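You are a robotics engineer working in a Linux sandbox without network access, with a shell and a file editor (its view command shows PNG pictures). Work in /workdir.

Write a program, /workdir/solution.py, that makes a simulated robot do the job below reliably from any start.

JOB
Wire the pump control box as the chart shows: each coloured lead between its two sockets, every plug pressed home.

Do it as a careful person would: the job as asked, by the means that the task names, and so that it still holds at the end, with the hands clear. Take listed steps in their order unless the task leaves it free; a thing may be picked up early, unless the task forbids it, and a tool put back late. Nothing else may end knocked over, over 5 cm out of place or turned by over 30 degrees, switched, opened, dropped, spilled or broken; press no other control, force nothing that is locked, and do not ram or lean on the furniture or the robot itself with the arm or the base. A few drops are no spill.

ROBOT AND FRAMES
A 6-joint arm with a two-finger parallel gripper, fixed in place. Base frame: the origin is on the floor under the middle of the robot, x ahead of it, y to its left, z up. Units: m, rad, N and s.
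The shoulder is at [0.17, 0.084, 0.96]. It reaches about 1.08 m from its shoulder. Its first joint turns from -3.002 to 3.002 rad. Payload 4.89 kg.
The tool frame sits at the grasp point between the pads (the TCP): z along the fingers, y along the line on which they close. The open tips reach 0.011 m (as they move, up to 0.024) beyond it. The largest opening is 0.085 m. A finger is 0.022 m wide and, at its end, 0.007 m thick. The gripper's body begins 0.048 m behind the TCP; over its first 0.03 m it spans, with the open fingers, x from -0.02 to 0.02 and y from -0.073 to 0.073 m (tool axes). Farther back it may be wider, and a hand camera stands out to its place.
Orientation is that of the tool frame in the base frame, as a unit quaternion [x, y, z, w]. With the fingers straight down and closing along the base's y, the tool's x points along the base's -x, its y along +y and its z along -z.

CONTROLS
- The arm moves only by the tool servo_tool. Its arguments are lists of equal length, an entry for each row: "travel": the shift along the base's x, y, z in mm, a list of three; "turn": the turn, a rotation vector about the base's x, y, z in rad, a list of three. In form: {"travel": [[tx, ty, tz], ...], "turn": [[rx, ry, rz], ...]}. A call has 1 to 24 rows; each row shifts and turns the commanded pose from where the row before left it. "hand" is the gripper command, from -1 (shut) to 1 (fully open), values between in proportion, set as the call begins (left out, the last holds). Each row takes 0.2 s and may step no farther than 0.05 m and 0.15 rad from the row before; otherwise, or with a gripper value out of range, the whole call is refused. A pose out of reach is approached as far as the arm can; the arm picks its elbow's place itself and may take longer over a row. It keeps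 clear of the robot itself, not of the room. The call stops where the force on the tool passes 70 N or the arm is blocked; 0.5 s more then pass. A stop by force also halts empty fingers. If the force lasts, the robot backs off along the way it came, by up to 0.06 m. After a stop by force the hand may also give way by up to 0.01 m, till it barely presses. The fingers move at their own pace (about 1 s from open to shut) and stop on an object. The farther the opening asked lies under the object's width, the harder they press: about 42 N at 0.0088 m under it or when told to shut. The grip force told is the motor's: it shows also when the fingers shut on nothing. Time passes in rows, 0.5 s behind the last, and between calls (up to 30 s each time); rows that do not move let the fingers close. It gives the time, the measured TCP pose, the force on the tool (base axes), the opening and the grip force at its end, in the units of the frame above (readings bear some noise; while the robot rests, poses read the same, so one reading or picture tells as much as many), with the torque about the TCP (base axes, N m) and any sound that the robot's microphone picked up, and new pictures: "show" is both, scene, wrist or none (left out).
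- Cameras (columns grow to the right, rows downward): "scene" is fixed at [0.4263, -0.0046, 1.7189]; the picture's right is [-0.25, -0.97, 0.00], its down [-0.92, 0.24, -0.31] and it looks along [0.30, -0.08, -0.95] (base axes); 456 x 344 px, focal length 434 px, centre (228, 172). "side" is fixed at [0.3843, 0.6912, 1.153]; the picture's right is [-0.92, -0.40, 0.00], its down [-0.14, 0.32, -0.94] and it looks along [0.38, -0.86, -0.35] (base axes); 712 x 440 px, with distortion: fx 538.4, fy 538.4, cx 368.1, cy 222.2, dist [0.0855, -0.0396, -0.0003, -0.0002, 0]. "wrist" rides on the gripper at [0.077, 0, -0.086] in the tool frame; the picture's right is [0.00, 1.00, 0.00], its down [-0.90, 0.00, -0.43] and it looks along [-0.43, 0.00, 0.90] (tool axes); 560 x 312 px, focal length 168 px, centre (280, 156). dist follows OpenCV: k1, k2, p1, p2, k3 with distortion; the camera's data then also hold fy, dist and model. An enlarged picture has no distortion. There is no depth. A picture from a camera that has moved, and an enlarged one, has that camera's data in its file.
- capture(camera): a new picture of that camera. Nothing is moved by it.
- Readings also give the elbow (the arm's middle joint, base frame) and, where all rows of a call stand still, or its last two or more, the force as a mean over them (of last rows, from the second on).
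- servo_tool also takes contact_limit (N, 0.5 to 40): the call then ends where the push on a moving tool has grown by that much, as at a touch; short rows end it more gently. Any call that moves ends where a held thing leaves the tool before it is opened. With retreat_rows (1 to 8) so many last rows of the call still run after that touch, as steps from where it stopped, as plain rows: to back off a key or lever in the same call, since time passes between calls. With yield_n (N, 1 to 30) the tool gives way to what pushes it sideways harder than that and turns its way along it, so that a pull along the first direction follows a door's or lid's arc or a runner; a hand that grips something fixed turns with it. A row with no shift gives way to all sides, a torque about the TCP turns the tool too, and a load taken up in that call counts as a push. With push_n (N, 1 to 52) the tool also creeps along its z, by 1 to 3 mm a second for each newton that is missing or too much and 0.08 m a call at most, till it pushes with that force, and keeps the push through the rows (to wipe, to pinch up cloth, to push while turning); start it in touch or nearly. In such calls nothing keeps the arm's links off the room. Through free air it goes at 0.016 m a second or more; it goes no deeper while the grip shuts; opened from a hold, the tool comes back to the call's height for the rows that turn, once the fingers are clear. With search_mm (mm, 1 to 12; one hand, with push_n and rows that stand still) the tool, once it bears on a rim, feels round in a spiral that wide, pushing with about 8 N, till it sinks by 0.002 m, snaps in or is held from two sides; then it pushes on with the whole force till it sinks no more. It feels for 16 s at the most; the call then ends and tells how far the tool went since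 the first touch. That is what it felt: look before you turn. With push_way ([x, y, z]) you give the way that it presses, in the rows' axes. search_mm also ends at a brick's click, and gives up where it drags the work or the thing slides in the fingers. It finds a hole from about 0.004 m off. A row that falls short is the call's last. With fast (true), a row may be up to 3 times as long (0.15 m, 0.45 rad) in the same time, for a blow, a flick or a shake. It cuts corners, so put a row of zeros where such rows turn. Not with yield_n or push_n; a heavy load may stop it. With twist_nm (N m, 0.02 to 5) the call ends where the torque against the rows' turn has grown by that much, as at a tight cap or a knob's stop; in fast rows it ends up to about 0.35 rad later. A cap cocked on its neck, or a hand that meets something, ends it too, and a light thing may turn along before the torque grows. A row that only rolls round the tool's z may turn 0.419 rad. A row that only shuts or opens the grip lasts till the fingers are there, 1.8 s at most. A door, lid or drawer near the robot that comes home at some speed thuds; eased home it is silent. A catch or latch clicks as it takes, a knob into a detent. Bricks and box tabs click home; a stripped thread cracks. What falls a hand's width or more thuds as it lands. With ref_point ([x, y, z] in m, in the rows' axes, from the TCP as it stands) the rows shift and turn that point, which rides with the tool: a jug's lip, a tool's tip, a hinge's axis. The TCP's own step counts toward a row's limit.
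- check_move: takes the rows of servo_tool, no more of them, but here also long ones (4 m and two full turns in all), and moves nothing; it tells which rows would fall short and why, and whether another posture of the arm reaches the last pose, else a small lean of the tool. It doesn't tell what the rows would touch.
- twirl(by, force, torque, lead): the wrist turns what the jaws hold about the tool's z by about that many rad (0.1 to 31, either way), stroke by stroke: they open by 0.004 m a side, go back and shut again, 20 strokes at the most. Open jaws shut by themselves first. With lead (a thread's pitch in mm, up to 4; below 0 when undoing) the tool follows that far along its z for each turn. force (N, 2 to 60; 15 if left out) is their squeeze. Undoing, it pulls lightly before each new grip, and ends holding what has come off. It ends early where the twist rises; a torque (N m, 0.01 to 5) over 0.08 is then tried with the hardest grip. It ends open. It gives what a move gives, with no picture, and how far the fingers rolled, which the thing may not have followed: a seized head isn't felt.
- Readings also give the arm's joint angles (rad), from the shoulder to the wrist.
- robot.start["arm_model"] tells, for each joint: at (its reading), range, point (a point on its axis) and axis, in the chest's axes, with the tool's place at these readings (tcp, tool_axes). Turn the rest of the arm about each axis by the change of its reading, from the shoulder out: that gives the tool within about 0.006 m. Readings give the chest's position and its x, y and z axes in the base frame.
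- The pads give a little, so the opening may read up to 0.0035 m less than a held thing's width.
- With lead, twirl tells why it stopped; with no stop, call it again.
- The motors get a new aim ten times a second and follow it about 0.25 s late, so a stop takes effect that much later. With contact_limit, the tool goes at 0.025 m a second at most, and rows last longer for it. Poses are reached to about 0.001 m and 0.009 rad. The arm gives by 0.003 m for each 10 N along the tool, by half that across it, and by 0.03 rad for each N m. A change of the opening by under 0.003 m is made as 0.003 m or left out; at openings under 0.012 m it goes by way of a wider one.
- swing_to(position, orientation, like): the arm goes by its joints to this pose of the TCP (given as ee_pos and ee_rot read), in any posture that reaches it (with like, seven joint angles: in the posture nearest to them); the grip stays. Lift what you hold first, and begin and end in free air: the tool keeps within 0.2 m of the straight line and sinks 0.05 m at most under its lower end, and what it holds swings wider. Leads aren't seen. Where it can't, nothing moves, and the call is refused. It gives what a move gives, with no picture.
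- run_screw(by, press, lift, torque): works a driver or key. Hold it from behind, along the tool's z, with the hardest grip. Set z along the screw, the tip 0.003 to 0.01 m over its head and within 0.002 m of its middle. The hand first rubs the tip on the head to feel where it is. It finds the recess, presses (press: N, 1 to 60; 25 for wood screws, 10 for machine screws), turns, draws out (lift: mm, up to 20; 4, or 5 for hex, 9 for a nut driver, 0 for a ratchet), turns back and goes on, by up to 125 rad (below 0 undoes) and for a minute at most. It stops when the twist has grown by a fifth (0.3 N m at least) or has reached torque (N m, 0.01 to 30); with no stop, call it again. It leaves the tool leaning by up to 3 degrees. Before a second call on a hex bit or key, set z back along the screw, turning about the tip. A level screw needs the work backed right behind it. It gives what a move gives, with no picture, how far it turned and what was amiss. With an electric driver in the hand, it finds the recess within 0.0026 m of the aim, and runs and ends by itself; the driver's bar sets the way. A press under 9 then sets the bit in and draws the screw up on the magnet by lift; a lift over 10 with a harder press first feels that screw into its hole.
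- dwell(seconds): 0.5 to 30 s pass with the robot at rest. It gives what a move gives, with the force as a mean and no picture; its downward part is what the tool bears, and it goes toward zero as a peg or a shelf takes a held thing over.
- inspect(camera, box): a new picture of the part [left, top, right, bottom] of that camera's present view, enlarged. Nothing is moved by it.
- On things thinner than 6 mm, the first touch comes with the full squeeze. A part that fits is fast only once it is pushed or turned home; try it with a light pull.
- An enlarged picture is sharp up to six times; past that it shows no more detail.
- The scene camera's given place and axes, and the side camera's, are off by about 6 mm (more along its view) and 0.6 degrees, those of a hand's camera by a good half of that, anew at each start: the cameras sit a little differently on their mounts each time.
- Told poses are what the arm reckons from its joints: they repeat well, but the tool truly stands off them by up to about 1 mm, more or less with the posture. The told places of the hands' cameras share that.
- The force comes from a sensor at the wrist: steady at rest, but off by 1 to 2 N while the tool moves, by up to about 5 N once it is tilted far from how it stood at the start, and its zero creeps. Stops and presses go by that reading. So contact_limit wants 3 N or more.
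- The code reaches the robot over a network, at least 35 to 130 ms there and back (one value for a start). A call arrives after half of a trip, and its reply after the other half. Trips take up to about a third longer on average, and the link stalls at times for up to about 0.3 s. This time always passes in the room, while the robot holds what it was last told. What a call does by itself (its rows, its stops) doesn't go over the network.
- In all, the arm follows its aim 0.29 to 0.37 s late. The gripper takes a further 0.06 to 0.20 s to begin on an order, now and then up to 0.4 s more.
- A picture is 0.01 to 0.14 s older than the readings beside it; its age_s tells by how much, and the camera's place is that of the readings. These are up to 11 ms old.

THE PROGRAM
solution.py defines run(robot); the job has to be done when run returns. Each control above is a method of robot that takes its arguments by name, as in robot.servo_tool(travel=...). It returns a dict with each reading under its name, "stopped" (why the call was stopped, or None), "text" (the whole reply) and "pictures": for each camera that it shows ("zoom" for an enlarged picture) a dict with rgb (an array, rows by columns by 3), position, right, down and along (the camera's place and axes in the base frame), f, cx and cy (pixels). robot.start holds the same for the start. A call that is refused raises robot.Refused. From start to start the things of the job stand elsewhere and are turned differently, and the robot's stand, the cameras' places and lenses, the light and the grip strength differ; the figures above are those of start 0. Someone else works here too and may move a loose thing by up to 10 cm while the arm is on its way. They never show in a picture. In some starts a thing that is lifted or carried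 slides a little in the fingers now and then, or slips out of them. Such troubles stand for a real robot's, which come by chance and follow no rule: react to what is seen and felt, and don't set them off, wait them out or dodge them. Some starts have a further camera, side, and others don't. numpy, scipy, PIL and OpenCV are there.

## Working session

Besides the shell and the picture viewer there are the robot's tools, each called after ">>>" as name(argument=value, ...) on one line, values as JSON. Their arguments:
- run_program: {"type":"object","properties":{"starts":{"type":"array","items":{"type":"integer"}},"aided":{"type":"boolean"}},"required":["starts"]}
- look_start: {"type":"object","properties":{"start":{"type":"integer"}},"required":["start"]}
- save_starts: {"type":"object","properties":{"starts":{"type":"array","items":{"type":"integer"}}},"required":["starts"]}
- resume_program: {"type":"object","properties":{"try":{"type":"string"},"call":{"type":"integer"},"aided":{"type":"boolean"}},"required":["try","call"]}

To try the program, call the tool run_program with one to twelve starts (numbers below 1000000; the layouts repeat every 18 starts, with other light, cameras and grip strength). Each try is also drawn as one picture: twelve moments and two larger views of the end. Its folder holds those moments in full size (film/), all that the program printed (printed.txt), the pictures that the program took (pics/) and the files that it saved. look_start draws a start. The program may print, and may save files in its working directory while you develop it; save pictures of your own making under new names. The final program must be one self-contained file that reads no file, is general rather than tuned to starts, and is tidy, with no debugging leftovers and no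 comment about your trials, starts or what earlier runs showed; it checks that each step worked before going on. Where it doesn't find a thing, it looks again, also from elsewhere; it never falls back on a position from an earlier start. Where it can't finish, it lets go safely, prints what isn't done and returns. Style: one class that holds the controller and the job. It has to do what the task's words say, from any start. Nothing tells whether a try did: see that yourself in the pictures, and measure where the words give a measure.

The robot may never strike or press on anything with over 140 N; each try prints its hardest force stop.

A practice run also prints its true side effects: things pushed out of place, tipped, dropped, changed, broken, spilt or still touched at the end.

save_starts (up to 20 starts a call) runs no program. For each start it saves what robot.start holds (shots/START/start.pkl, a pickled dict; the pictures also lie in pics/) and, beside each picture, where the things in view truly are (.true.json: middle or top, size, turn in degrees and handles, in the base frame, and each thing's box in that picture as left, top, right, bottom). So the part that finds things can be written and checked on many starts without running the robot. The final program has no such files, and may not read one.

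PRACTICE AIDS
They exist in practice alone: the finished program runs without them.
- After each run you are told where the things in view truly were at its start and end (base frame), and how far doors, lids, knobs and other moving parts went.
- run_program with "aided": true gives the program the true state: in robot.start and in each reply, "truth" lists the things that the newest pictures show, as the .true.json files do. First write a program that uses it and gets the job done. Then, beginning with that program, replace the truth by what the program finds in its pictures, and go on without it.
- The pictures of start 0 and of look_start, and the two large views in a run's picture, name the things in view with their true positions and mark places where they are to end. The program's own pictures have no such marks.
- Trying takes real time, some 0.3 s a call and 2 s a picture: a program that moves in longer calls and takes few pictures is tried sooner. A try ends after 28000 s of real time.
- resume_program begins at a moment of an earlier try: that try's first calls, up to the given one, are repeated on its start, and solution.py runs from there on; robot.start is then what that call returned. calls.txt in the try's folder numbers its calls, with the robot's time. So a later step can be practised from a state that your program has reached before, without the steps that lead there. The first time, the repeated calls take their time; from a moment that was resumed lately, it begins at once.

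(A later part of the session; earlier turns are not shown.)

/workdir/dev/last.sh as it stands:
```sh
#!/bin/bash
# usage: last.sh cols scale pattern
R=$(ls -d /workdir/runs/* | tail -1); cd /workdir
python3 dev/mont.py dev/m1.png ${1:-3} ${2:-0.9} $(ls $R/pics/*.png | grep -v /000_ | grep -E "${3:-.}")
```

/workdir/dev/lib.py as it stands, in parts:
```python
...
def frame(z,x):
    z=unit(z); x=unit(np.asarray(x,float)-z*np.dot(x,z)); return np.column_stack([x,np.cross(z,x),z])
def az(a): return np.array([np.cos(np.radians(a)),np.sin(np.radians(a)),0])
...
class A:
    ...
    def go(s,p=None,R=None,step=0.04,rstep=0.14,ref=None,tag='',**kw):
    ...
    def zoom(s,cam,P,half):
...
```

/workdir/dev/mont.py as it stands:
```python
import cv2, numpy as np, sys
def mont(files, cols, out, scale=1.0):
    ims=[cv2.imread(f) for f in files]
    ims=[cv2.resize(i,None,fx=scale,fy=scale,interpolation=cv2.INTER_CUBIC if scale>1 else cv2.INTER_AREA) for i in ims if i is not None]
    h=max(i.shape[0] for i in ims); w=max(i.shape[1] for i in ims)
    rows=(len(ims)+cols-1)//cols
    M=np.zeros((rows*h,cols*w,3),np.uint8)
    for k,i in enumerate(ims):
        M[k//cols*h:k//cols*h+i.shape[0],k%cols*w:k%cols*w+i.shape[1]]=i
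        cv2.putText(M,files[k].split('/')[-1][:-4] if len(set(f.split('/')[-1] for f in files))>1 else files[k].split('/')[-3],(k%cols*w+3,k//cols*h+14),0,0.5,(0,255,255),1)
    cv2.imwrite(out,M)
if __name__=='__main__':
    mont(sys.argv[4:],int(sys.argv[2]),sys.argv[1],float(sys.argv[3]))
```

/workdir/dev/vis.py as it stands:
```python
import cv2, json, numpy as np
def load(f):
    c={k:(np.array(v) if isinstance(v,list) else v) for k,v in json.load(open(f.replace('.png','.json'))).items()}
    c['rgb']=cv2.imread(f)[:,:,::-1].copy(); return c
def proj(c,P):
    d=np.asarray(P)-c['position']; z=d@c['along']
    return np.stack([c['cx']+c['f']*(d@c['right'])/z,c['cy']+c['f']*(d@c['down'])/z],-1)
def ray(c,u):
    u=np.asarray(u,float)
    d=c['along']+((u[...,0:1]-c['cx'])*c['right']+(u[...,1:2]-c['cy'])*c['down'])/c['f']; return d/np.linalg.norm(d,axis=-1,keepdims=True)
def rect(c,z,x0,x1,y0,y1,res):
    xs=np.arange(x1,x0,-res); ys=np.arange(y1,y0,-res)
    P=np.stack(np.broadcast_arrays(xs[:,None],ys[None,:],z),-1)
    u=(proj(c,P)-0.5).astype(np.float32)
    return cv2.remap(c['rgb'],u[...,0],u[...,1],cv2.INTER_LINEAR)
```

```bash
cd /workdir; dev/last.sh 2 1; cat $(ls -d runs/* | tail -1)/printed.txt | sed 's/q=.*stop/stop/'
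```

```text
 t=27.7 real=0 p=[0.6751, -0.0245, 0.8256] err=0.5 F=[-1.7, -0.5, 1.1] T=[0.05, -0.11, 0.05] open=0.012 g=42.1 stop=None []
 t=28.7 real=1 p=[0.6753, -0.0245, 0.8245] err=0.4 F=[-1.9, -1.0, 1.4] T=[0.1, -0.09, 0.1] open=0.012 g=41.8 stop=None []
[ 0.69330952 -0.0242321   0.78524283]
 t=29.6 real=2 p=[0.6754, -0.0245, 0.8227] err=0.3 F=[-2.0, -0.9, 1.8] T=[0.12, -0.11, 0.08] open=0.012 g=41.9 stop=None []
[ 0.69340952 -0.0242321   0.78344283]
 t=30.6 real=2 p=[0.6753, -0.0244, 0.8215] err=0.3 F=[-2.0, -0.2, 1.9] T=[0.04, -0.08, 0.03] open=0.012 g=41.7 stop=None []
[ 0.69330952 -0.0241321   0.78224283]
 t=31.5 real=3 p=[0.6754, -0.0243, 0.8206] err=0.6 F=[-2.3, -0.5, 2.9] T=[0.08, -0.18, 0.06] open=0.012 g=41.5 stop=None []
[ 0.69348436 -0.02403213  0.78137725]
 t=32.4 real=3 p=[0.6752, -0.0243, 0.8197] err=0.6 F=[-1.8, -1.1, 5.1] T=[0.14, -0.15, 0.11] open=0.012 g=41.6 stop=None []
[ 0.69338275 -0.02403188  0.78052276]
 t=33.3 real=4 p=[0.6751, -0.0245, 0.8191] err=0.9 F=[-1.9, -0.3, 6.5] T=[0.07, -0.18, 0.06] open=0.012 g=41.4 stop=None []
[ 0.69328275 -0.02423188  0.77992276]
 t=34.3 real=4 p=[0.6751, -0.0245, 0.8187] err=1.1 F=[-2.1, -0.2, 8.2] T=[0.07, -0.19, 0.07] open=0.012 g=41.4 stop=None []
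[ 0.69328275 -0.02423188  0.77952276]
 t=35.2 real=5 p=[0.6749, -0.0244, 0.8172] err=0.2 F=[-2.3, -0.5, 9.4] T=[0.12, -0.21, 0.1] open=0.012 g=41.6 stop=None []
[ 0.69315741 -0.02413192  0.7780575 ]
 t=36.1 real=5 p=[0.6751, -0.0246, 0.8168] err=1.1 F=[-2.6, -0.2, 11.9] T=[0.11, -0.18, 0.09] open=0.012 g=41.9 stop=None []
[ 0.69343196 -0.02433195  0.77769236]
 t=37.0 real=6 p=[0.675, -0.0246, 0.8163] err=1.0 F=[-3.5, -0.1, 13.8] T=[0.13, -0.28, 0.11] open=0.012 g=41.9 stop=None []
[ 0.69343022 -0.02433171  0.77723857]
 t=38.0 real=6 p=[0.6749, -0.0243, 0.8156] err=0.9 F=[-3.1, -0.1, 16.2] T=[0.15, -0.24, 0.13] open=0.012 g=42.2 stop=None []
[ 0.6934782  -0.02393475  0.77660953]
 t=38.9 real=7 p=[0.675, -0.0245, 0.8116] err=2.5 F=[-2.1, -0.5, 11.1] T=[0.14, -0.23, 0.12] open=0.012 g=41.9 stop=None ['heard: snap']
[ 0.69343022 -0.02423171  0.77253857]
 t=39.8 real=7 p=[0.675, -0.0245, 0.8116] err=1.5 F=[-2.3, -0.5, 13.3] T=[0.13, -0.17, 0.12] open=0.012 g=41.9 stop=None []
[ 0.69342993 -0.02422044  0.77253852]
 t=40.7 real=8 p=[0.6749, -0.0245, 0.8115] err=1.4 F=[-3.2, 0.0, 17.4] T=[0.13, -0.24, 0.12] open=0.012 g=41.7 stop=None []
[ 0.69347855 -0.02422035  0.77250899]
 t=41.6 real=8 p=[0.6749, -0.0245, 0.8115] err=1.5 F=[-3.3, 0.1, 19.5] T=[0.14, -0.22, 0.13] open=0.012 g=42.1 stop=None []
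[ 0.69347855 -0.02422035  0.77250899]
 t=42.5 real=9 p=[0.6748, -0.0245, 0.8114] err=1.4 F=[-4.7, 0.4, 23.3] T=[0.15, -0.3, 0.14] open=0.012 g=41.5 stop=None []
[ 0.69355075 -0.02421995  0.77249151]
 t=43.5 real=9 p=[0.6748, -0.0245, 0.8113] err=1.4 F=[-4.6, 0.8, 25.4] T=[0.14, -0.3, 0.14] open=0.012 g=41.6 stop=None []
[ 0.69362471 -0.02421991  0.77242723]
 t=44.4 real=10 p=[0.6748, -0.0245, 0.8113] err=1.5 F=[-4.8, 0.8, 27.4] T=[0.15, -0.35, 0.14] open=0.012 g=41.6 stop=None []
[ 0.69379677 -0.02430508  0.77251051]
 t=45.3 real=10 p=[0.6748, -0.0246, 0.8111] err=1.3 F=[-5.4, 1.1, 31.5] T=[0.16, -0.48, 0.15] open=0.012 g=41.8 stop=None []
[ 0.69387042 -0.024405    0.77234667]
 t=46.2 real=11 p=[0.6747, -0.0244, 0.811] err=1.4 F=[-5.7, 1.2, 33.7] T=[0.16, -0.51, 0.16] open=0.012 g=41.5 stop=None []
[ 0.69394151 -0.02419245  0.77233139]
 t=47.2 real=11 p=[0.675, -0.0245, 0.8091] err=0.5 F=[-5.5, 1.5, 34.8] T=[0.16, -0.55, 0.15] open=0.012 g=41.5 stop=None []
[ 0.69431485 -0.0242923   0.77046798]
 t=48.1 real=12 p=[0.675, -0.0242, 0.8084] err=0.9 F=[-5.6, 2.1, 35.5] T=[0.09, -0.52, 0.1] open=0.012 g=41.6 stop=None []
[ 0.69431485 -0.0239923   0.76976798]
 t=49.0 real=12 p=[0.6753, -0.0244, 0.8077] err=0.9 F=[-6.3, 2.3, 37.4] T=[0.07, -0.58, 0.09] open=0.012 g=41.2 stop=None []
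[ 0.69461485 -0.0241923   0.76906798]
clock: 49.0
ee_pos: [0.6753, -0.0244, 0.8077]
ee_rot: [-0.003, 0.949, 0.002, 0.316]
wrist_force: [-6.3, 2.3, 37.4]
wrist_torque: [0.07, -0.58, 0.09]
opening: 0.012
grip_force: 41.2
joint angles: [-0.344, 0.593, 0.0, 2.204, 3.41, 1.361, -0.283]
elbow: [0.286, -0.074, 1.3119]
joints allow a turn about the tool's z of: [3.316, -2.618]
chest position: [-0.0008, 0.0001, 0.96]
chest axes: [[1.0, 0.0, 0.0009], [0.0, 1.0, -0.0001], [-0.0009, 0.0001, 1.0]]
    [0.702, -0.061, 0.803] 10 -151.0 [0.78, 0.825]
    [0.693, -0.024, 0.794] 0 -157.0 [0.772, 0.815]
```

View /workdir/dev/m1.png

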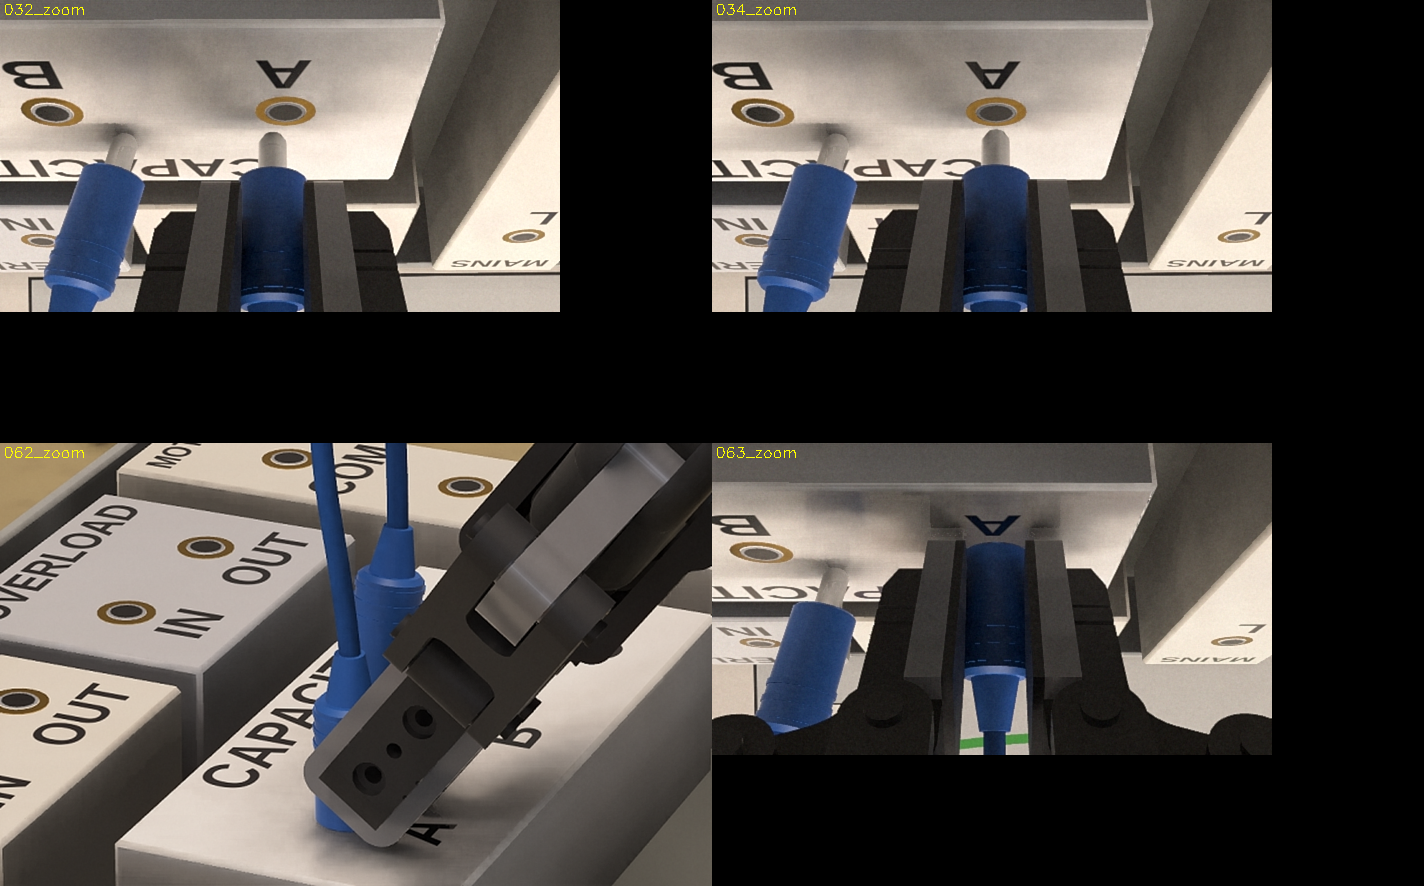

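```bash
cd /workdir/dev; cat > t2.py <<'E'
from vis import *
out=[]
for i in range(18):
    c=load(f'../shots/{i}/pics/000_scene.png')
    r=rect(c,0.745,0.35,1.2,-0.6,0.65,0.0027).copy()
    for x in np.arange(0.4,1.2,0.2): cv2.line(r,(0,int((1.2-x)/0.0027)),(10,int((1.2-x)/0.0027)),(255,255,0))
    for y in np.arange(-0.4,0.61,0.2): cv2.line(r,(int((0.65-y)/0.0027),0),(int((0.65-y)/0.0027),10),(255,255,0))
    cv2.putText(r,str(i),(15,25),0,0.7,(255,255,0),2)
    out.append(r)
out+= [out[0]*0]*2
cv2.imwrite('m1.png',np.vstack([np.hstack(out[k:k+4]) for k in range(0,20,4)])[:,:,::-1])
E
python3 t2.py
```

```text
(no output)
```

View /workdir/dev/m1.png

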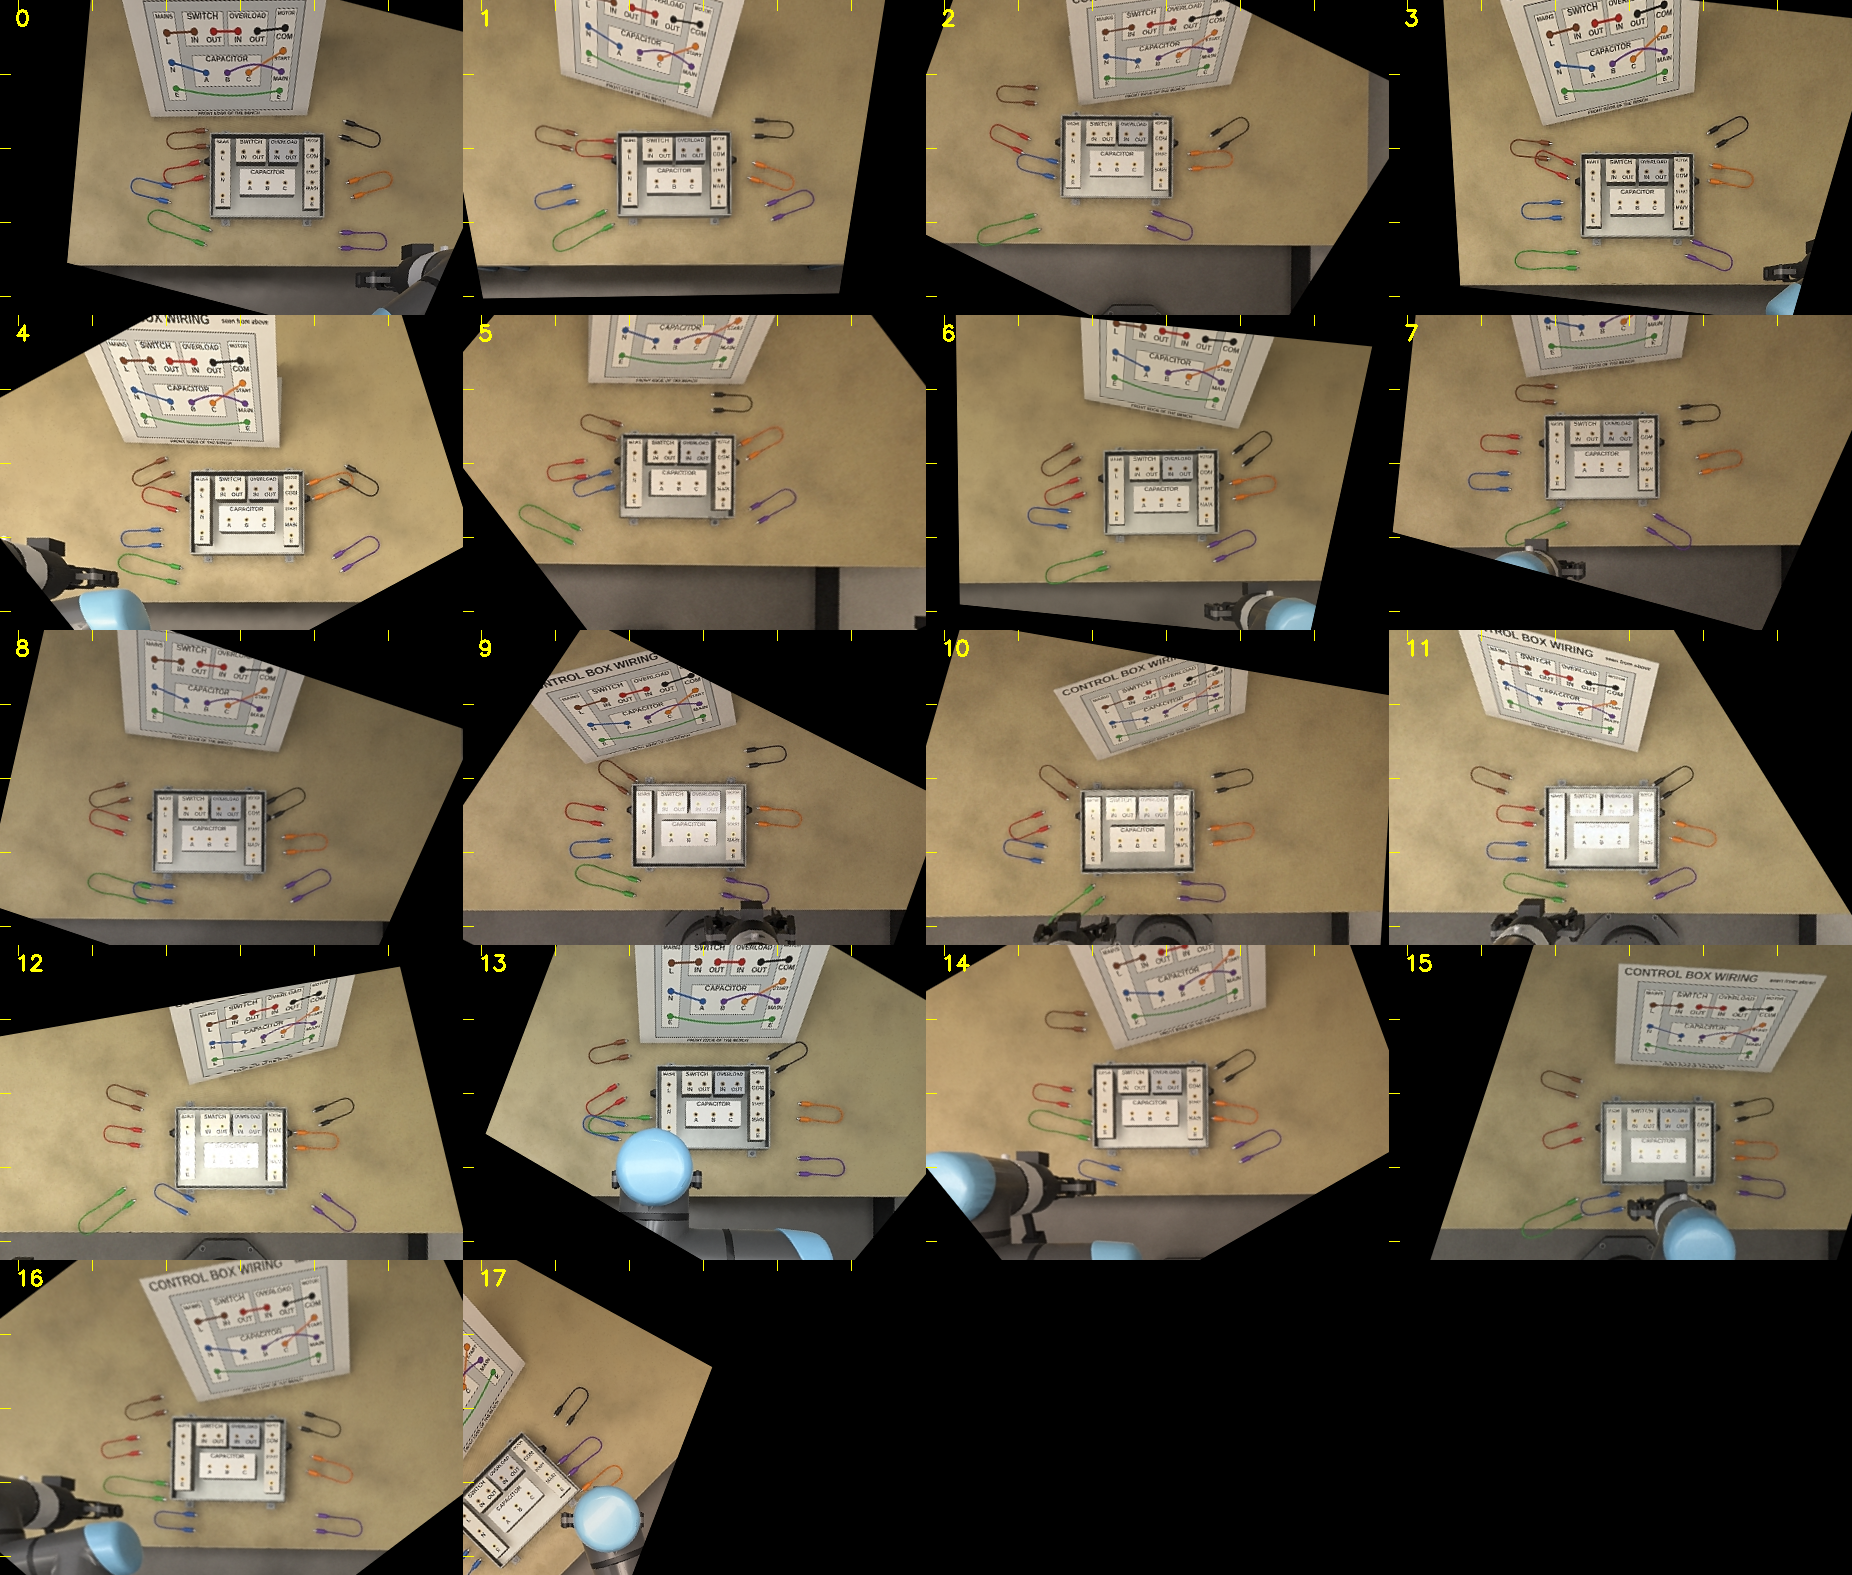

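```bash
cd /workdir; cat > solution.py <<'E'
import sys,os
sys.path.insert(0,'/workdir/dev')
from lib import *
def run(robot):
    a=A(robot)
    # straight-down camera over a plug
    def look(T,dist,h=az(180),half=0.025):
        R=frame(-0.9026*Z+0.4305*h,h)
        a.go(np.array(T)+Z*dist,R,ref=[0.077,0,-0.086])
        a.go(np.array(T)+Z*dist,R,ref=[0.077,0,-0.086])
        a.zoom('wrist',T,half)
    a.go([0.6,0.1,0.95])
    look([0.541,0.109,0.7465],0.16,az(160))
    look([0.654,0.206,0.7465],0.16,az(166))
    look([0.6945,-0.072,0.783],0.16)
    look([0.825,-0.282,0.7465],0.16,az(163))
    a.go([0.7,-0.0,0.95],frame(-Z*0.7+az(0)*0.7,-Z),show='wrist')
    a.zoom('wrist',[0.98,0.03,0.87],0.2)
E
python3 - <<'E'
import pickle,numpy as np
for i in range(18):
    c=pickle.load(open(f'/workdir/shots/{i}/start.pkl','rb'))['pictures']['scene']
    print(i,(c['position']+c['along']*(0.75-c['position'][2])/c['along'][2]).round(3))
E
```

```text
0 [ 0.738 -0.085  0.75 ]
1 [0.788 0.122 0.75 ]
2 [0.769 0.106 0.75 ]
3 [ 0.735 -0.027  0.75 ]
4 [0.705 0.006 0.75 ]
5 [0.779 0.062 0.75 ]
6 [0.736 0.053 0.75 ]
7 [0.87  0.039 0.75 ]
8 [0.677 0.086 0.75 ]
9 [0.613 0.02  0.75 ]
10 [0.676 0.046 0.75 ]
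11 [0.671 0.147 0.75 ]
12 [0.585 0.091 0.75 ]
13 [ 0.78  -0.039  0.75 ]
14 [0.791 0.011 0.75 ]
15 [ 0.646 -0.074  0.75 ]
16 [ 0.723 -0.024  0.75 ]
17 [0.574 0.537 0.75 ]
```

>>> run_program(starts=[0])

```text
start 0: the program ran to its end; ended at 20 s after 15 calls; force stops 0; side effects: none; picture: runs/007_start0/film.png
truly, at the start (base frame, m): brown lead middle [0.816, 0.166, 0.743]; brown plug middle [0.842, 0.107, 0.746], turned 4.0 degrees; brown plug middle [0.8, 0.104, 0.746], turned 4.0 degrees; red lead middle [0.722, 0.175, 0.743]; red plug middle [0.755, 0.122, 0.746], turned 16.0 degrees; red plug middle [0.715, 0.111, 0.746], turned 16.0 degrees; blue lead middle [0.69, 0.262, 0.743]; blue plug middle [0.695, 0.196, 0.746], turned -14.0 degrees; blue plug middle [0.654, 0.206, 0.746], turned -14.0 degrees; green lead middle [0.593, 0.189, 0.742]; green plug middle [0.58, 0.094, 0.746], turned -20.0 degrees; green plug middle [0.541, 0.109, 0.746], turned -20.0 degrees; black lead middle [0.827, -0.346, 0.743]; black plug middle [0.865, -0.294, 0.746], turned -17.0 degrees; black plug middle [0.825, -0.282, 0.746], turned -17.0 degrees; orange lead middle [0.71, -0.372, 0.743]
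truly, at the end (base frame, m): brown lead middle [0.816, 0.166, 0.743]; brown plug middle [0.842, 0.107, 0.746], turned 4.0 degrees; brown plug middle [0.8, 0.104, 0.746], turned 4.0 degrees; red lead middle [0.722, 0.175, 0.743]; red plug middle [0.755, 0.122, 0.746], turned 16.0 degrees; red plug middle [0.715, 0.111, 0.746], turned 16.0 degrees; blue lead middle [0.69, 0.262, 0.743]; blue plug middle [0.695, 0.196, 0.746], turned -14.0 degrees; blue plug middle [0.654, 0.206, 0.746], turned -14.0 degrees; green lead middle [0.593, 0.189, 0.742]; green plug middle [0.58, 0.094, 0.746], turned -20.0 degrees; green plug middle [0.541, 0.109, 0.746], turned -20.0 degrees; black lead middle [0.827, -0.346, 0.743]; black plug middle [0.865, -0.294, 0.746], turned -17.0 degrees; black plug middle [0.825, -0.282, 0.746], turned -17.0 degrees; orange lead middle [0.71, -0.372, 0.743]
 t=2.9 real=1 p=[0.599, 0.1008, 0.9503] err=1.3 F=[0.2, 0.0, 0.9] T=[0.0, -0.01, 0.01] open=0.0851 g=0.1 q=[-0.061, 0.202, 0.0, 1.855, 2.056, 1.573, -0.061] stop=None []
 t=4.7 real=1 p=[0.5716, 0.0974, 0.7953] err=0.9 F=[-0.2, 1.0, -0.3] T=[-0.09, -0.05, 0.05] open=0.0851 g=0.0 q=[-0.12, 0.545, 0.0, 1.778, 1.89, 1.47, 0.206] stop=None []
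 t=5.6 real=1 p=[0.5716, 0.0974, 0.7954] err=1.0 F=[-0.2, 0.8, -0.1] T=[-0.07, -0.05, 0.04] open=0.0851 g=0.2 q=[-0.12, 0.543, 0.0, 1.778, 1.89, 1.47, 0.208] stop=None []
 t=7.2 real=2 p=[0.6857, 0.1989, 0.7967] err=2.3 F=[0.0, 0.3, -0.4] T=[0.01, -0.03, 0.01] open=0.0851 g=0.0 q=[0.058, 0.81, 0.0, 1.286, 1.662, 1.452, 0.276] stop=None []
 t=8.1 real=3 p=[0.6852, 0.1976, 0.7958] err=1.7 F=[0.5, 0.5, 0.3] T=[-0.05, 0.02, 0.04] open=0.0851 g=0.0 q=[0.051, 0.799, 0.0, 1.309, 1.686, 1.44, 0.264] stop=None []
 t=10.4 real=4 p=[0.727, -0.0718, 0.8319] err=0.5 F=[0.3, 1.0, -0.1] T=[-0.11, 0.03, 0.06] open=0.0851 g=0.0 q=[-0.267, 0.826, 0.0, 1.154, 1.548, 1.681, -0.237] stop=None []
 t=11.4 real=4 p=[0.727, -0.0717, 0.8319] err=0.5 F=[0.3, 1.3, -0.8] T=[-0.13, 0.07, 0.07] open=0.0851 g=0.0 q=[-0.265, 0.826, 0.0, 1.155, 1.55, 1.686, -0.243] stop=None []
 t=14.3 real=5 p=[0.829, -0.245, 0.8031] err=53.2 F=[0.1, 0.5, 0.3] T=[-0.02, -0.04, 0.02] open=0.0851 g=0.0 q=[-0.447, 1.408, 0.0, 0.072, 1.047, 1.665, -0.195] stop=None []
 t=16.1 real=5 p=[0.8288, -0.2482, 0.8029] err=50.9 F=[0.1, 0.5, 0.5] T=[-0.06, -0.05, 0.02] open=0.0851 g=0.1 q=[-0.45, 1.431, 0.0, 0.024, 1.025, 1.663, -0.192] stop=None []
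 t=19.9 real=7 p=[0.7011, -0.0003, 0.9499] err=1.1 F=[-2.5, -0.8, 0.9] T=[0.07, -0.16, 0.06] open=0.0851 g=0.1 q=[-0.29, 0.332, 0.0, 2.152, 3.246, 1.368, -0.206] stop=None []
```

```bash
cd /workdir; dev/last.sh 2 1.7; R=$(ls -d runs/* | tail -1); cat $R/pics/*zoom.json
```

```text
{"position": [0.5409, 0.1075, 0.9059], "right": [0.3444, 0.9388, 0.0037], "down": [0.9388, -0.3444, 0.0027], "along": [0.0038, 0.0026, -1.0], "f": 991.6, "cx": 280.0, "cy": 158.9, "age_s": 0.045}{"position": [0.6535, 0.2039, 0.906], "right": [0.2406, 0.9706, 0.0072], "down": [0.9706, -0.2406, 0.0049], "along": [0.0064, 0.0058, -1.0], "f": 993.0, "cx": 277.1, "cy": 156.0, "age_s": 0.036}{"position": [0.6948, -0.0724, 0.9424], "right": [-0.0027, 1.0, -0.0014], "down": [1.0, 0.0027, 0.0003], "along": [0.0003, -0.0014, -1.0], "f": 993.0, "cx": 282.9, "cy": 156.0, "age_s": 0.028}{"position": [0.7974, -0.2409, 0.9131], "right": [0.2363, 0.9717, -0.0022], "down": [0.9717, -0.2363, 0.004], "along": [0.0034, -0.003, -1.0], "f": 1048.2, "cx": 491.6, "cy": -74.2, "age_s": 0.014}{"position": [0.5862, -0.0008, 0.956], "right": [0.0018, 1.0, 0.0], "down": [0.3344, -0.0006, 0.9425], "along": [0.9425, -0.0016, -0.3344], "f": 312.4, "cx": 255.9, "cy": 117.1, "age_s": 0.019}
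```

View /workdir/dev/m1.png

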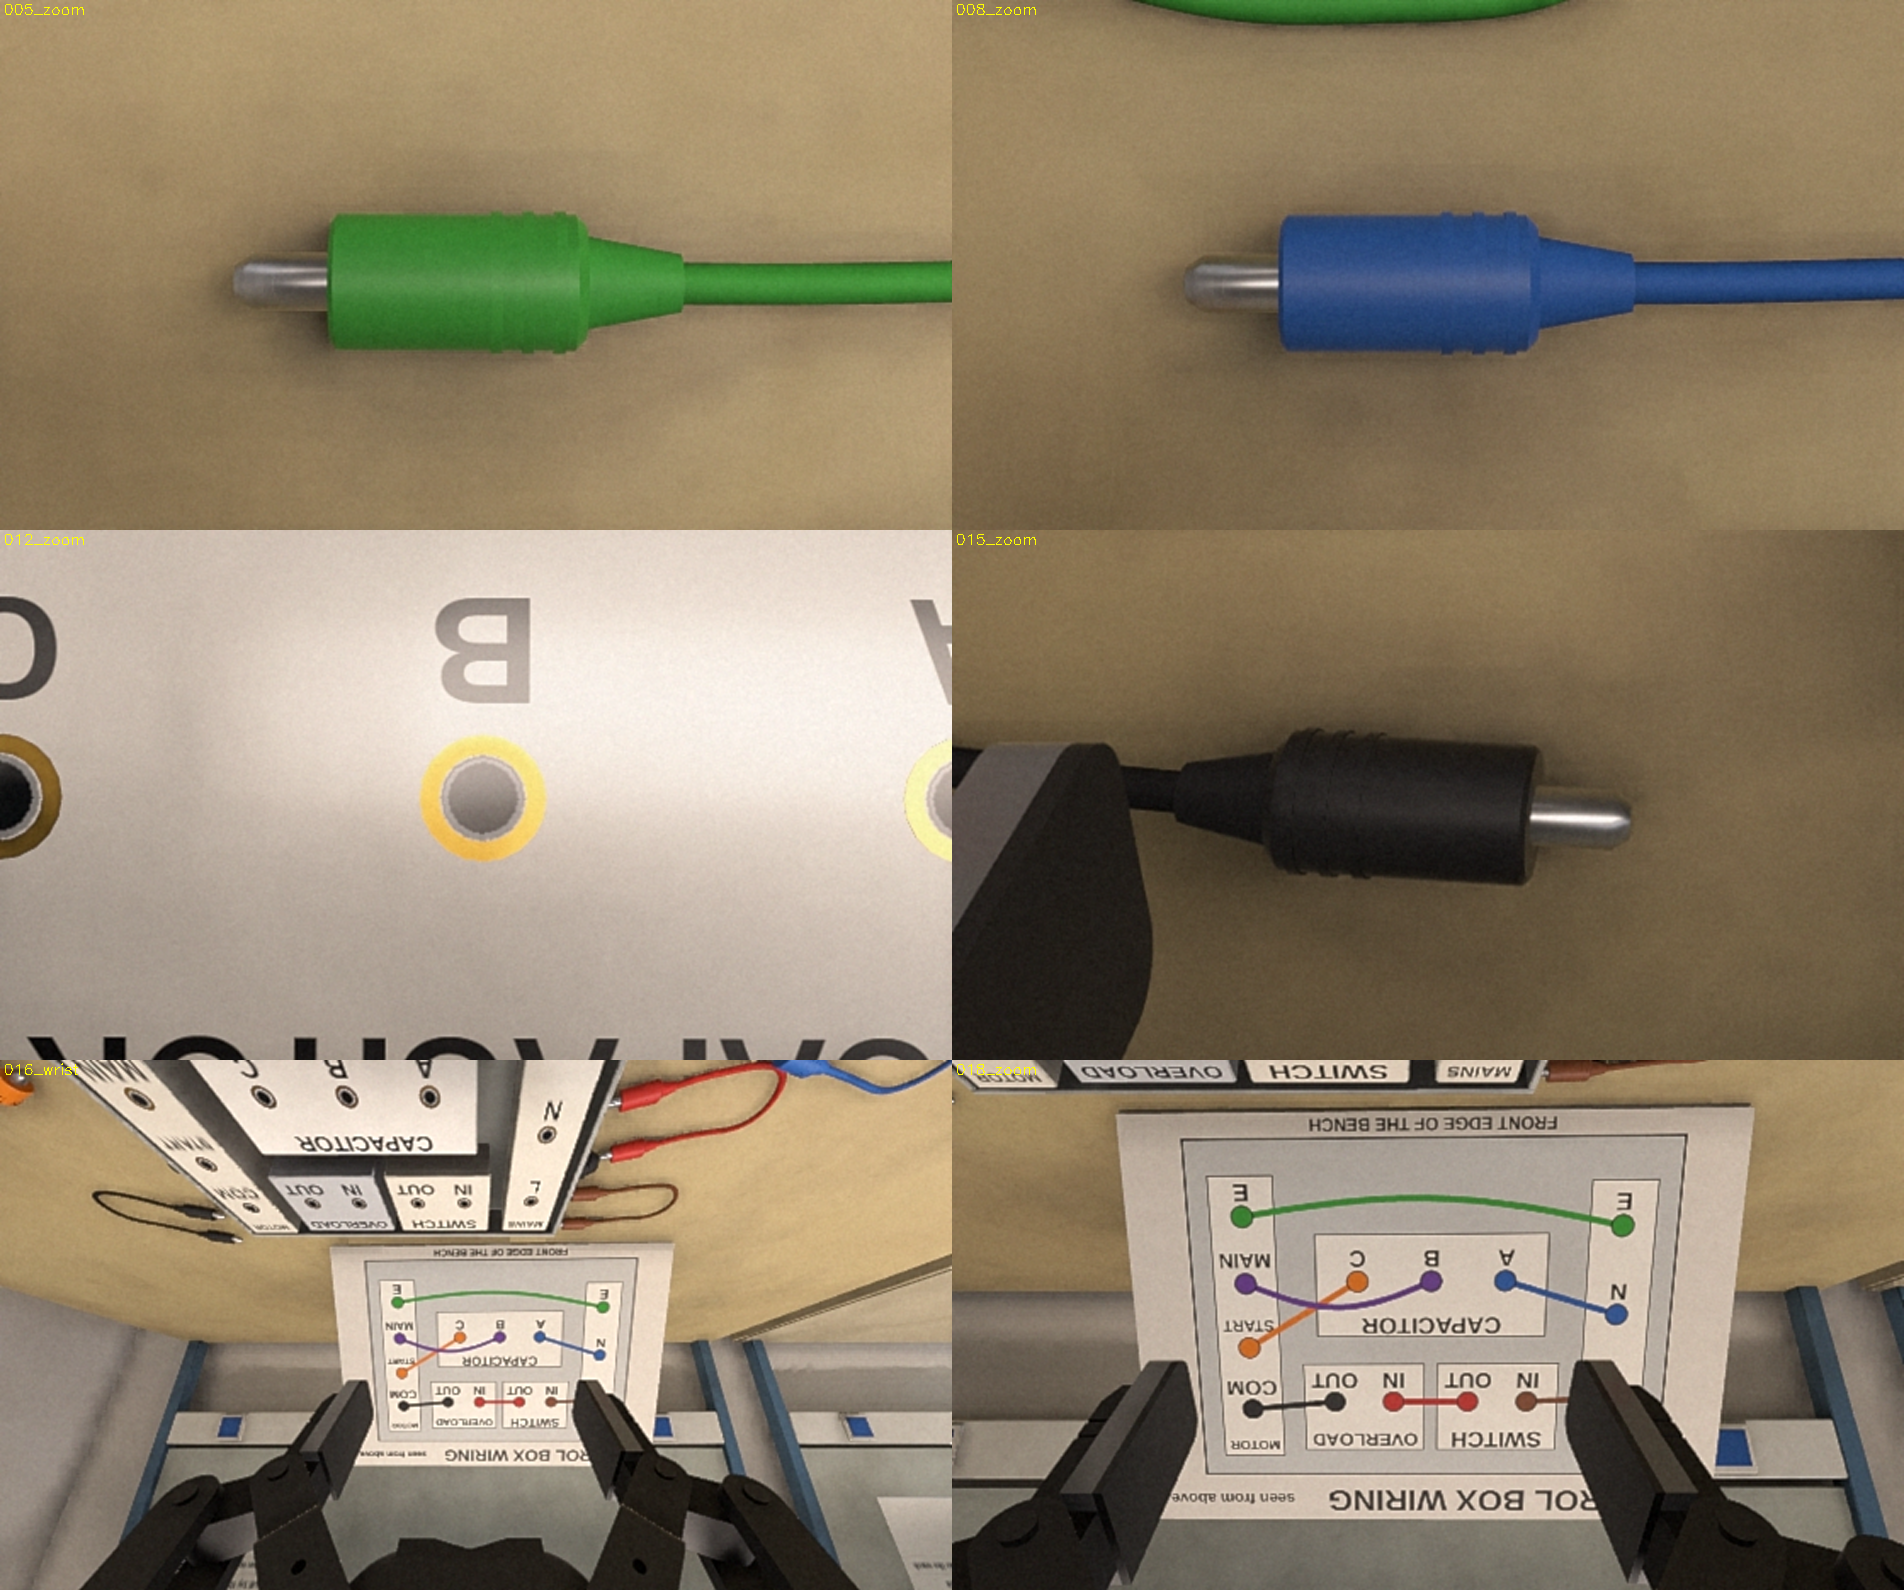

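```bash
cd /workdir; cat > dev/core.py <<'E'
import cv2
import numpy as np
from scipy.optimize import least_squares, linear_sum_assignment
from scipy.spatial.transform import Rotation

UP = np.array([0.0, 0.0, 1.0])
SOCKETS = {
    "mains L": (54, 115), "mains N": (-2, 115), "mains E": (-57, 115),
    "switch IN": (56, 61.5), "switch OUT": (56, 23.5), "overload IN": (56, -24), "overload OUT": (56, -62),
    "motor COM": (61, -115.5), "motor START": (19, -115.5), "motor MAIN": (-22.5, -115.5), "motor E": (-64.5, -115.5),
    "capacitor A": (-23.5, 45.5), "capacitor B": (-23.5, 0), "capacitor C": (-23.5, -46)}
LAYOUT = np.array([(*p, 0) for p in SOCKETS.values()]) / 1000
EYE = np.array([0.077, 0, -0.086])

def unit(v):
    v = np.asarray(v, float)
    return v / np.linalg.norm(v, axis=-1, keepdims=True)

def spin(vector):
    return Rotation.from_rotvec(vector).as_matrix()

def frame(z, x):
    z = unit(z)
    x = unit(x - z * np.dot(x, z))
    return np.column_stack([x, np.cross(z, x), z])

def project(view, points):
    d = (points - view["eye"]) @ view["axes"]
    return view["centre"] + view["f"] * d[..., :2] / np.maximum(d[..., 2:], 1e-3)

def sample(image, pixels):
    shape = pixels.shape[:-1]
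    flat = pixels.reshape(-1, 2).astype(np.float32)
    grid = np.pad(flat, ((0, -len(flat) % 256), (0, 0))).reshape(-1, 256, 2)
    out = cv2.remap(image, grid, None, cv2.INTER_LINEAR, borderMode=cv2.BORDER_REPLICATE)
    return out.reshape(-1, *image.shape[2:])[:len(flat)].reshape(*shape, *image.shape[2:])

def in_view(view, pixels, margin=0):
    h, w = view["rgb"].shape[:2]
    return np.all((pixels >= margin) & (pixels <= np.array([w, h]) - 1 - margin), axis=-1)

def plane_grid(origin, axes, half, step):
    a, b = (np.arange(-round(h / step), round(h / step) + 1) * step for h in np.broadcast_to(half, 2))
    return origin + a[:, None, None] * axes[:, 0] + b[None, :, None] * axes[:, 1]

def peaks(score, threshold, size, most):
    rows, cols = np.nonzero((score >= cv2.dilate(score, np.ones((size, size)))) & (score > threshold))
    order = np.argsort(-score[rows, cols])[:most]
    return rows[order], cols[order]

def ring_score(view, grid, step):
    pixels = project(view, grid)
    rgb = sample(view["rgb"], pixels)
    yellow = (rgb[..., :2].mean(-1) - rgb[..., 2]) / (rgb.mean(-1) + 40)
    n = round(0.008 / step)
    r = np.hypot(*np.mgrid[-n:n + 1, -n:n + 1]) * step
    ring = np.clip((0.001 - abs(r - 0.005)) / max(step, 0.0005) + 0.5, 0, 1).astype(np.float32)
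    score = np.pad(cv2.matchTemplate(yellow, ring, cv2.TM_CCOEFF_NORMED), n)
    return score * in_view(view, pixels, 8)

def match_layout(points, tolerance, scales):
    """best similarity of the socket layout onto 2-D points"""
    z, m = points @ [1, 1j], LAYOUT[:, :2] @ [1, 1j]
    if len(z) < 5:
        return []
    i, j = np.triu_indices(len(z), 1)
    k, l = np.nonzero(abs(m[:, None] - m) > 0.1)
    turn = (z[j] - z[i])[:, None] / (m[l] - m[k])
    shift = z[i][:, None] - turn * m[k]
    ok = (abs(turn) > scales[0]) & (abs(turn) < scales[1])
    if not ok.any():
        return []
    placed = (turn[ok][:, None] * m + shift[ok][:, None]).astype(np.complex64)
    gap = np.full(placed.shape, np.inf, np.float32)
    for point in z.astype(np.complex64):
        np.minimum(gap, abs(placed - point), out=gap)
    best = np.argmax(np.clip(1 - (gap / tolerance) ** 2, 0, 1).sum(1))
    return [(s, np.argmin(abs(z - placed[best, s]))) for s in np.nonzero(gap[best] < tolerance)[0]]


class Base:
    def __init__(self, robot):
        self.robot = robot
        self.state = robot.start
        self.mount = np.zeros(6)

    @property
    def pose(self):
        return np.array(self.state["ee_pos"]), Rotation.from_quat(self.state["ee_rot"]).as_matrix()

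    def servo(self, poses, **options):
        p, R = self.pose
        travel, turn = [], []
        for p2, R2 in poses:
            rotvec = Rotation.from_matrix(R2 @ R.T).as_rotvec()
            n = int(max(1, np.ceil(np.linalg.norm(p2 - p) / 0.045), np.ceil(np.linalg.norm(rotvec) / 0.14)))
            travel += [((p2 - p) / n * 1000).tolist()] * n
            turn += [(rotvec / n).tolist()] * n
            p, R = p2, R2
        for i in range(0, len(travel), 24):
            self.state = self.robot.servo_tool(travel=travel[i:i + 24], turn=turn[i:i + 24], **options)
            if self.state["stopped"]:
                return False
        return True

    def view_of(self, picture):
        p, R = self.pose
        view = {"rgb": picture["rgb"].astype(np.float32), "f": picture["f"], "tool": (p, R),
                "centre": np.array([picture["cx"], picture["cy"]]) - 0.5,
                "told": (np.array(picture["position"]), np.column_stack([picture[k] for k in ("right", "down", "along")]))}
        return self.mounted(view, self.mount)

    @staticmethod
    def mounted(view, mount):
        eye, axes = view["told"]
        return dict(view, eye=eye + axes @ mount[:3], axes=axes @ spin(mount[3:]))

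    def picture(self, point, half):
        p, R = self.pose
        lens = self.robot.start["pictures"]["wrist"]
        h, w = lens["rgb"].shape[:2]
        d = (point - p - R @ EYE) @ R @ np.array([[0, -0.9026, -0.4305], [1, 0, 0], [0, -0.4305, 0.9026]])
        size = np.clip(half * lens["f"] / d[2], h / 12, h / 2) * np.array([w / h, 1])
        middle = np.clip([lens["cx"], lens["cy"]] + lens["f"] * d[:2] / d[2], size, [w, h] - size)
        box = np.round(np.r_[middle - size, middle + size]).astype(int).tolist()
        return self.view_of(self.robot.inspect(camera="wrist", box=box)["pictures"]["zoom"])

    @staticmethod
    def view_pose(point, side, elevation, distance):
        e = np.radians(elevation)
        back = np.cos(e) * side + np.sin(e) * UP
        e += np.radians(10)
        R = frame(-np.cos(e) * side - np.sin(e) * UP, np.sin(e) * side - np.cos(e) * UP)
        return point + back * distance - R @ EYE, R

    def socket_points(self, box=None):
        box = self.box if box is None else box
        return box[:3] + LAYOUT @ spin(UP * box[3]).T

    def spot_box(self, view, near):
        grid = plane_grid(near, np.eye(3), 0.3, 0.0008)
        rows, cols = peaks(ring_score(view, grid, 0.0008), 0.35, 15, 30)
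        points = grid[rows, cols]
        pairs = match_layout(points[:, :2], 0.003, (0.7, 1.4))
        if len(pairs) < 7:
            return None
        s, k = np.array(pairs).T
        a, b = LAYOUT[s, :2] @ [1, 1j], points[k, :2] @ [1, 1j]
        yaw = np.angle(np.sum((b - b.mean()) * np.conj(a - a.mean())))
        seen = project(view, points[k])
        return least_squares(lambda box: (project(view, self.socket_points(box)[s]) - seen).ravel(),
                             np.r_[points[k].mean(0), yaw]).x

    def find_ring(self, view, point, reach=0.006):
        step = 0.00025
        grid = plane_grid(point, np.eye(3), reach + 0.008, step)
        score = ring_score(view, grid, step)
        r, c = np.unravel_index(np.argmax(score), score.shape)
        if score[r, c] < 0.5 or score[r - 1:r + 2, c - 1:c + 2].min() <= 0:
            return None
        offset = [0.5 * (a - b) / (a - 2 * score[r, c] + b - 1e-9) * step
                  for a, b in (score[[r - 1, r + 1], c], score[r, [c - 1, c + 1]])]
        return grid[r, c] + [*offset, 0]

    def calibrate(self, views):
        for reach in (0.012, 0.004):
            found = []
            for view in views:
                view = self.mounted(view, self.mount)
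                rings = [(s, self.find_ring(view, p, reach)) for s, p in enumerate(self.socket_points())]
                rings = [(s, p) for s, p in rings if p is not None]
                if rings:
                    found.append((view, [s for s, _ in rings], project(view, np.array([p for _, p in rings]))))
            def misfit(x):
                sockets = self.socket_points(x[6:])
                errors = [((project(self.mounted(v, x[:6]), sockets[s]) - seen) * 250 / v["f"]).ravel() for v, s, seen in found]
                return np.concatenate(errors + [x[:3] / 0.003, x[3:6] / 0.006])
            fit = least_squares(misfit, np.r_[self.mount, self.box], loss="soft_l1", x_scale=0.01)
            self.mount, self.box = fit.x[:6], fit.x[6:]
        self.found=found
        return len(fit.fun) // 2 - 3, np.sqrt(np.mean(fit.fun[:-6] ** 2))
E
cat > solution.py <<'E'
import sys,pickle,time
sys.path.insert(0,'/workdir/dev')
from core import *
def run(robot):
    t0=time.time()
    b=Base(robot); D={}
    c=robot.start['pictures']['scene']
    aim=c['position']+c['along']*(0.78-c['position'][2])/c['along'][2]
    front=-unit(aim*[1,1,0])
    b.servo([(b.pose[0]*[1,1,0]+UP*1.1,b.pose[1]),b.view_pose(aim,front,75,0.42)])
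    D['first']=v=b.picture(aim,0.19)
    b.box=b.spot_box(v,aim); print(b.box)
    if b.box is None:
        pickle.dump(D,open('data.pkl','wb')); return
    front=spin(UP*b.box[3])@[-1,0,0]; left=np.cross(front,UP)
    C=b.box[:3].copy(); D['box0']=b.box.copy()
    b.servo([b.view_pose(C-front*0.26+UP*0.08,front,35,0.5)])
    D['chart']=b.picture(C-front*0.26+UP*0.08,0.22)
    D['cal']=[]
    for a,e in [(60,55),(0,85),(0,42),(-60,55)]:
        b.servo([b.view_pose(C,spin(UP*np.radians(a))@front,e,0.25)])
        D['cal'].append(b.picture(C,0.1))
    print(b.calibrate(D['cal']),(b.mount*1000).round(1),b.box.round(4))
    D['over']=[]
    for s in (-1,1):
        T=C+left*s*0.28-UP*0.04+front*0.03
        b.servo([b.view_pose(T,front,80,0.45)])
        for u in (-0.14,0.14): D['over'].append(b.picture(T+front*u,0.16))
    D['mount']=b.mount; D['box']=b.box
    pickle.dump(D,open('data.pkl','wb')); print('real',time.time()-t0)
E
```

```text
(no output)
```

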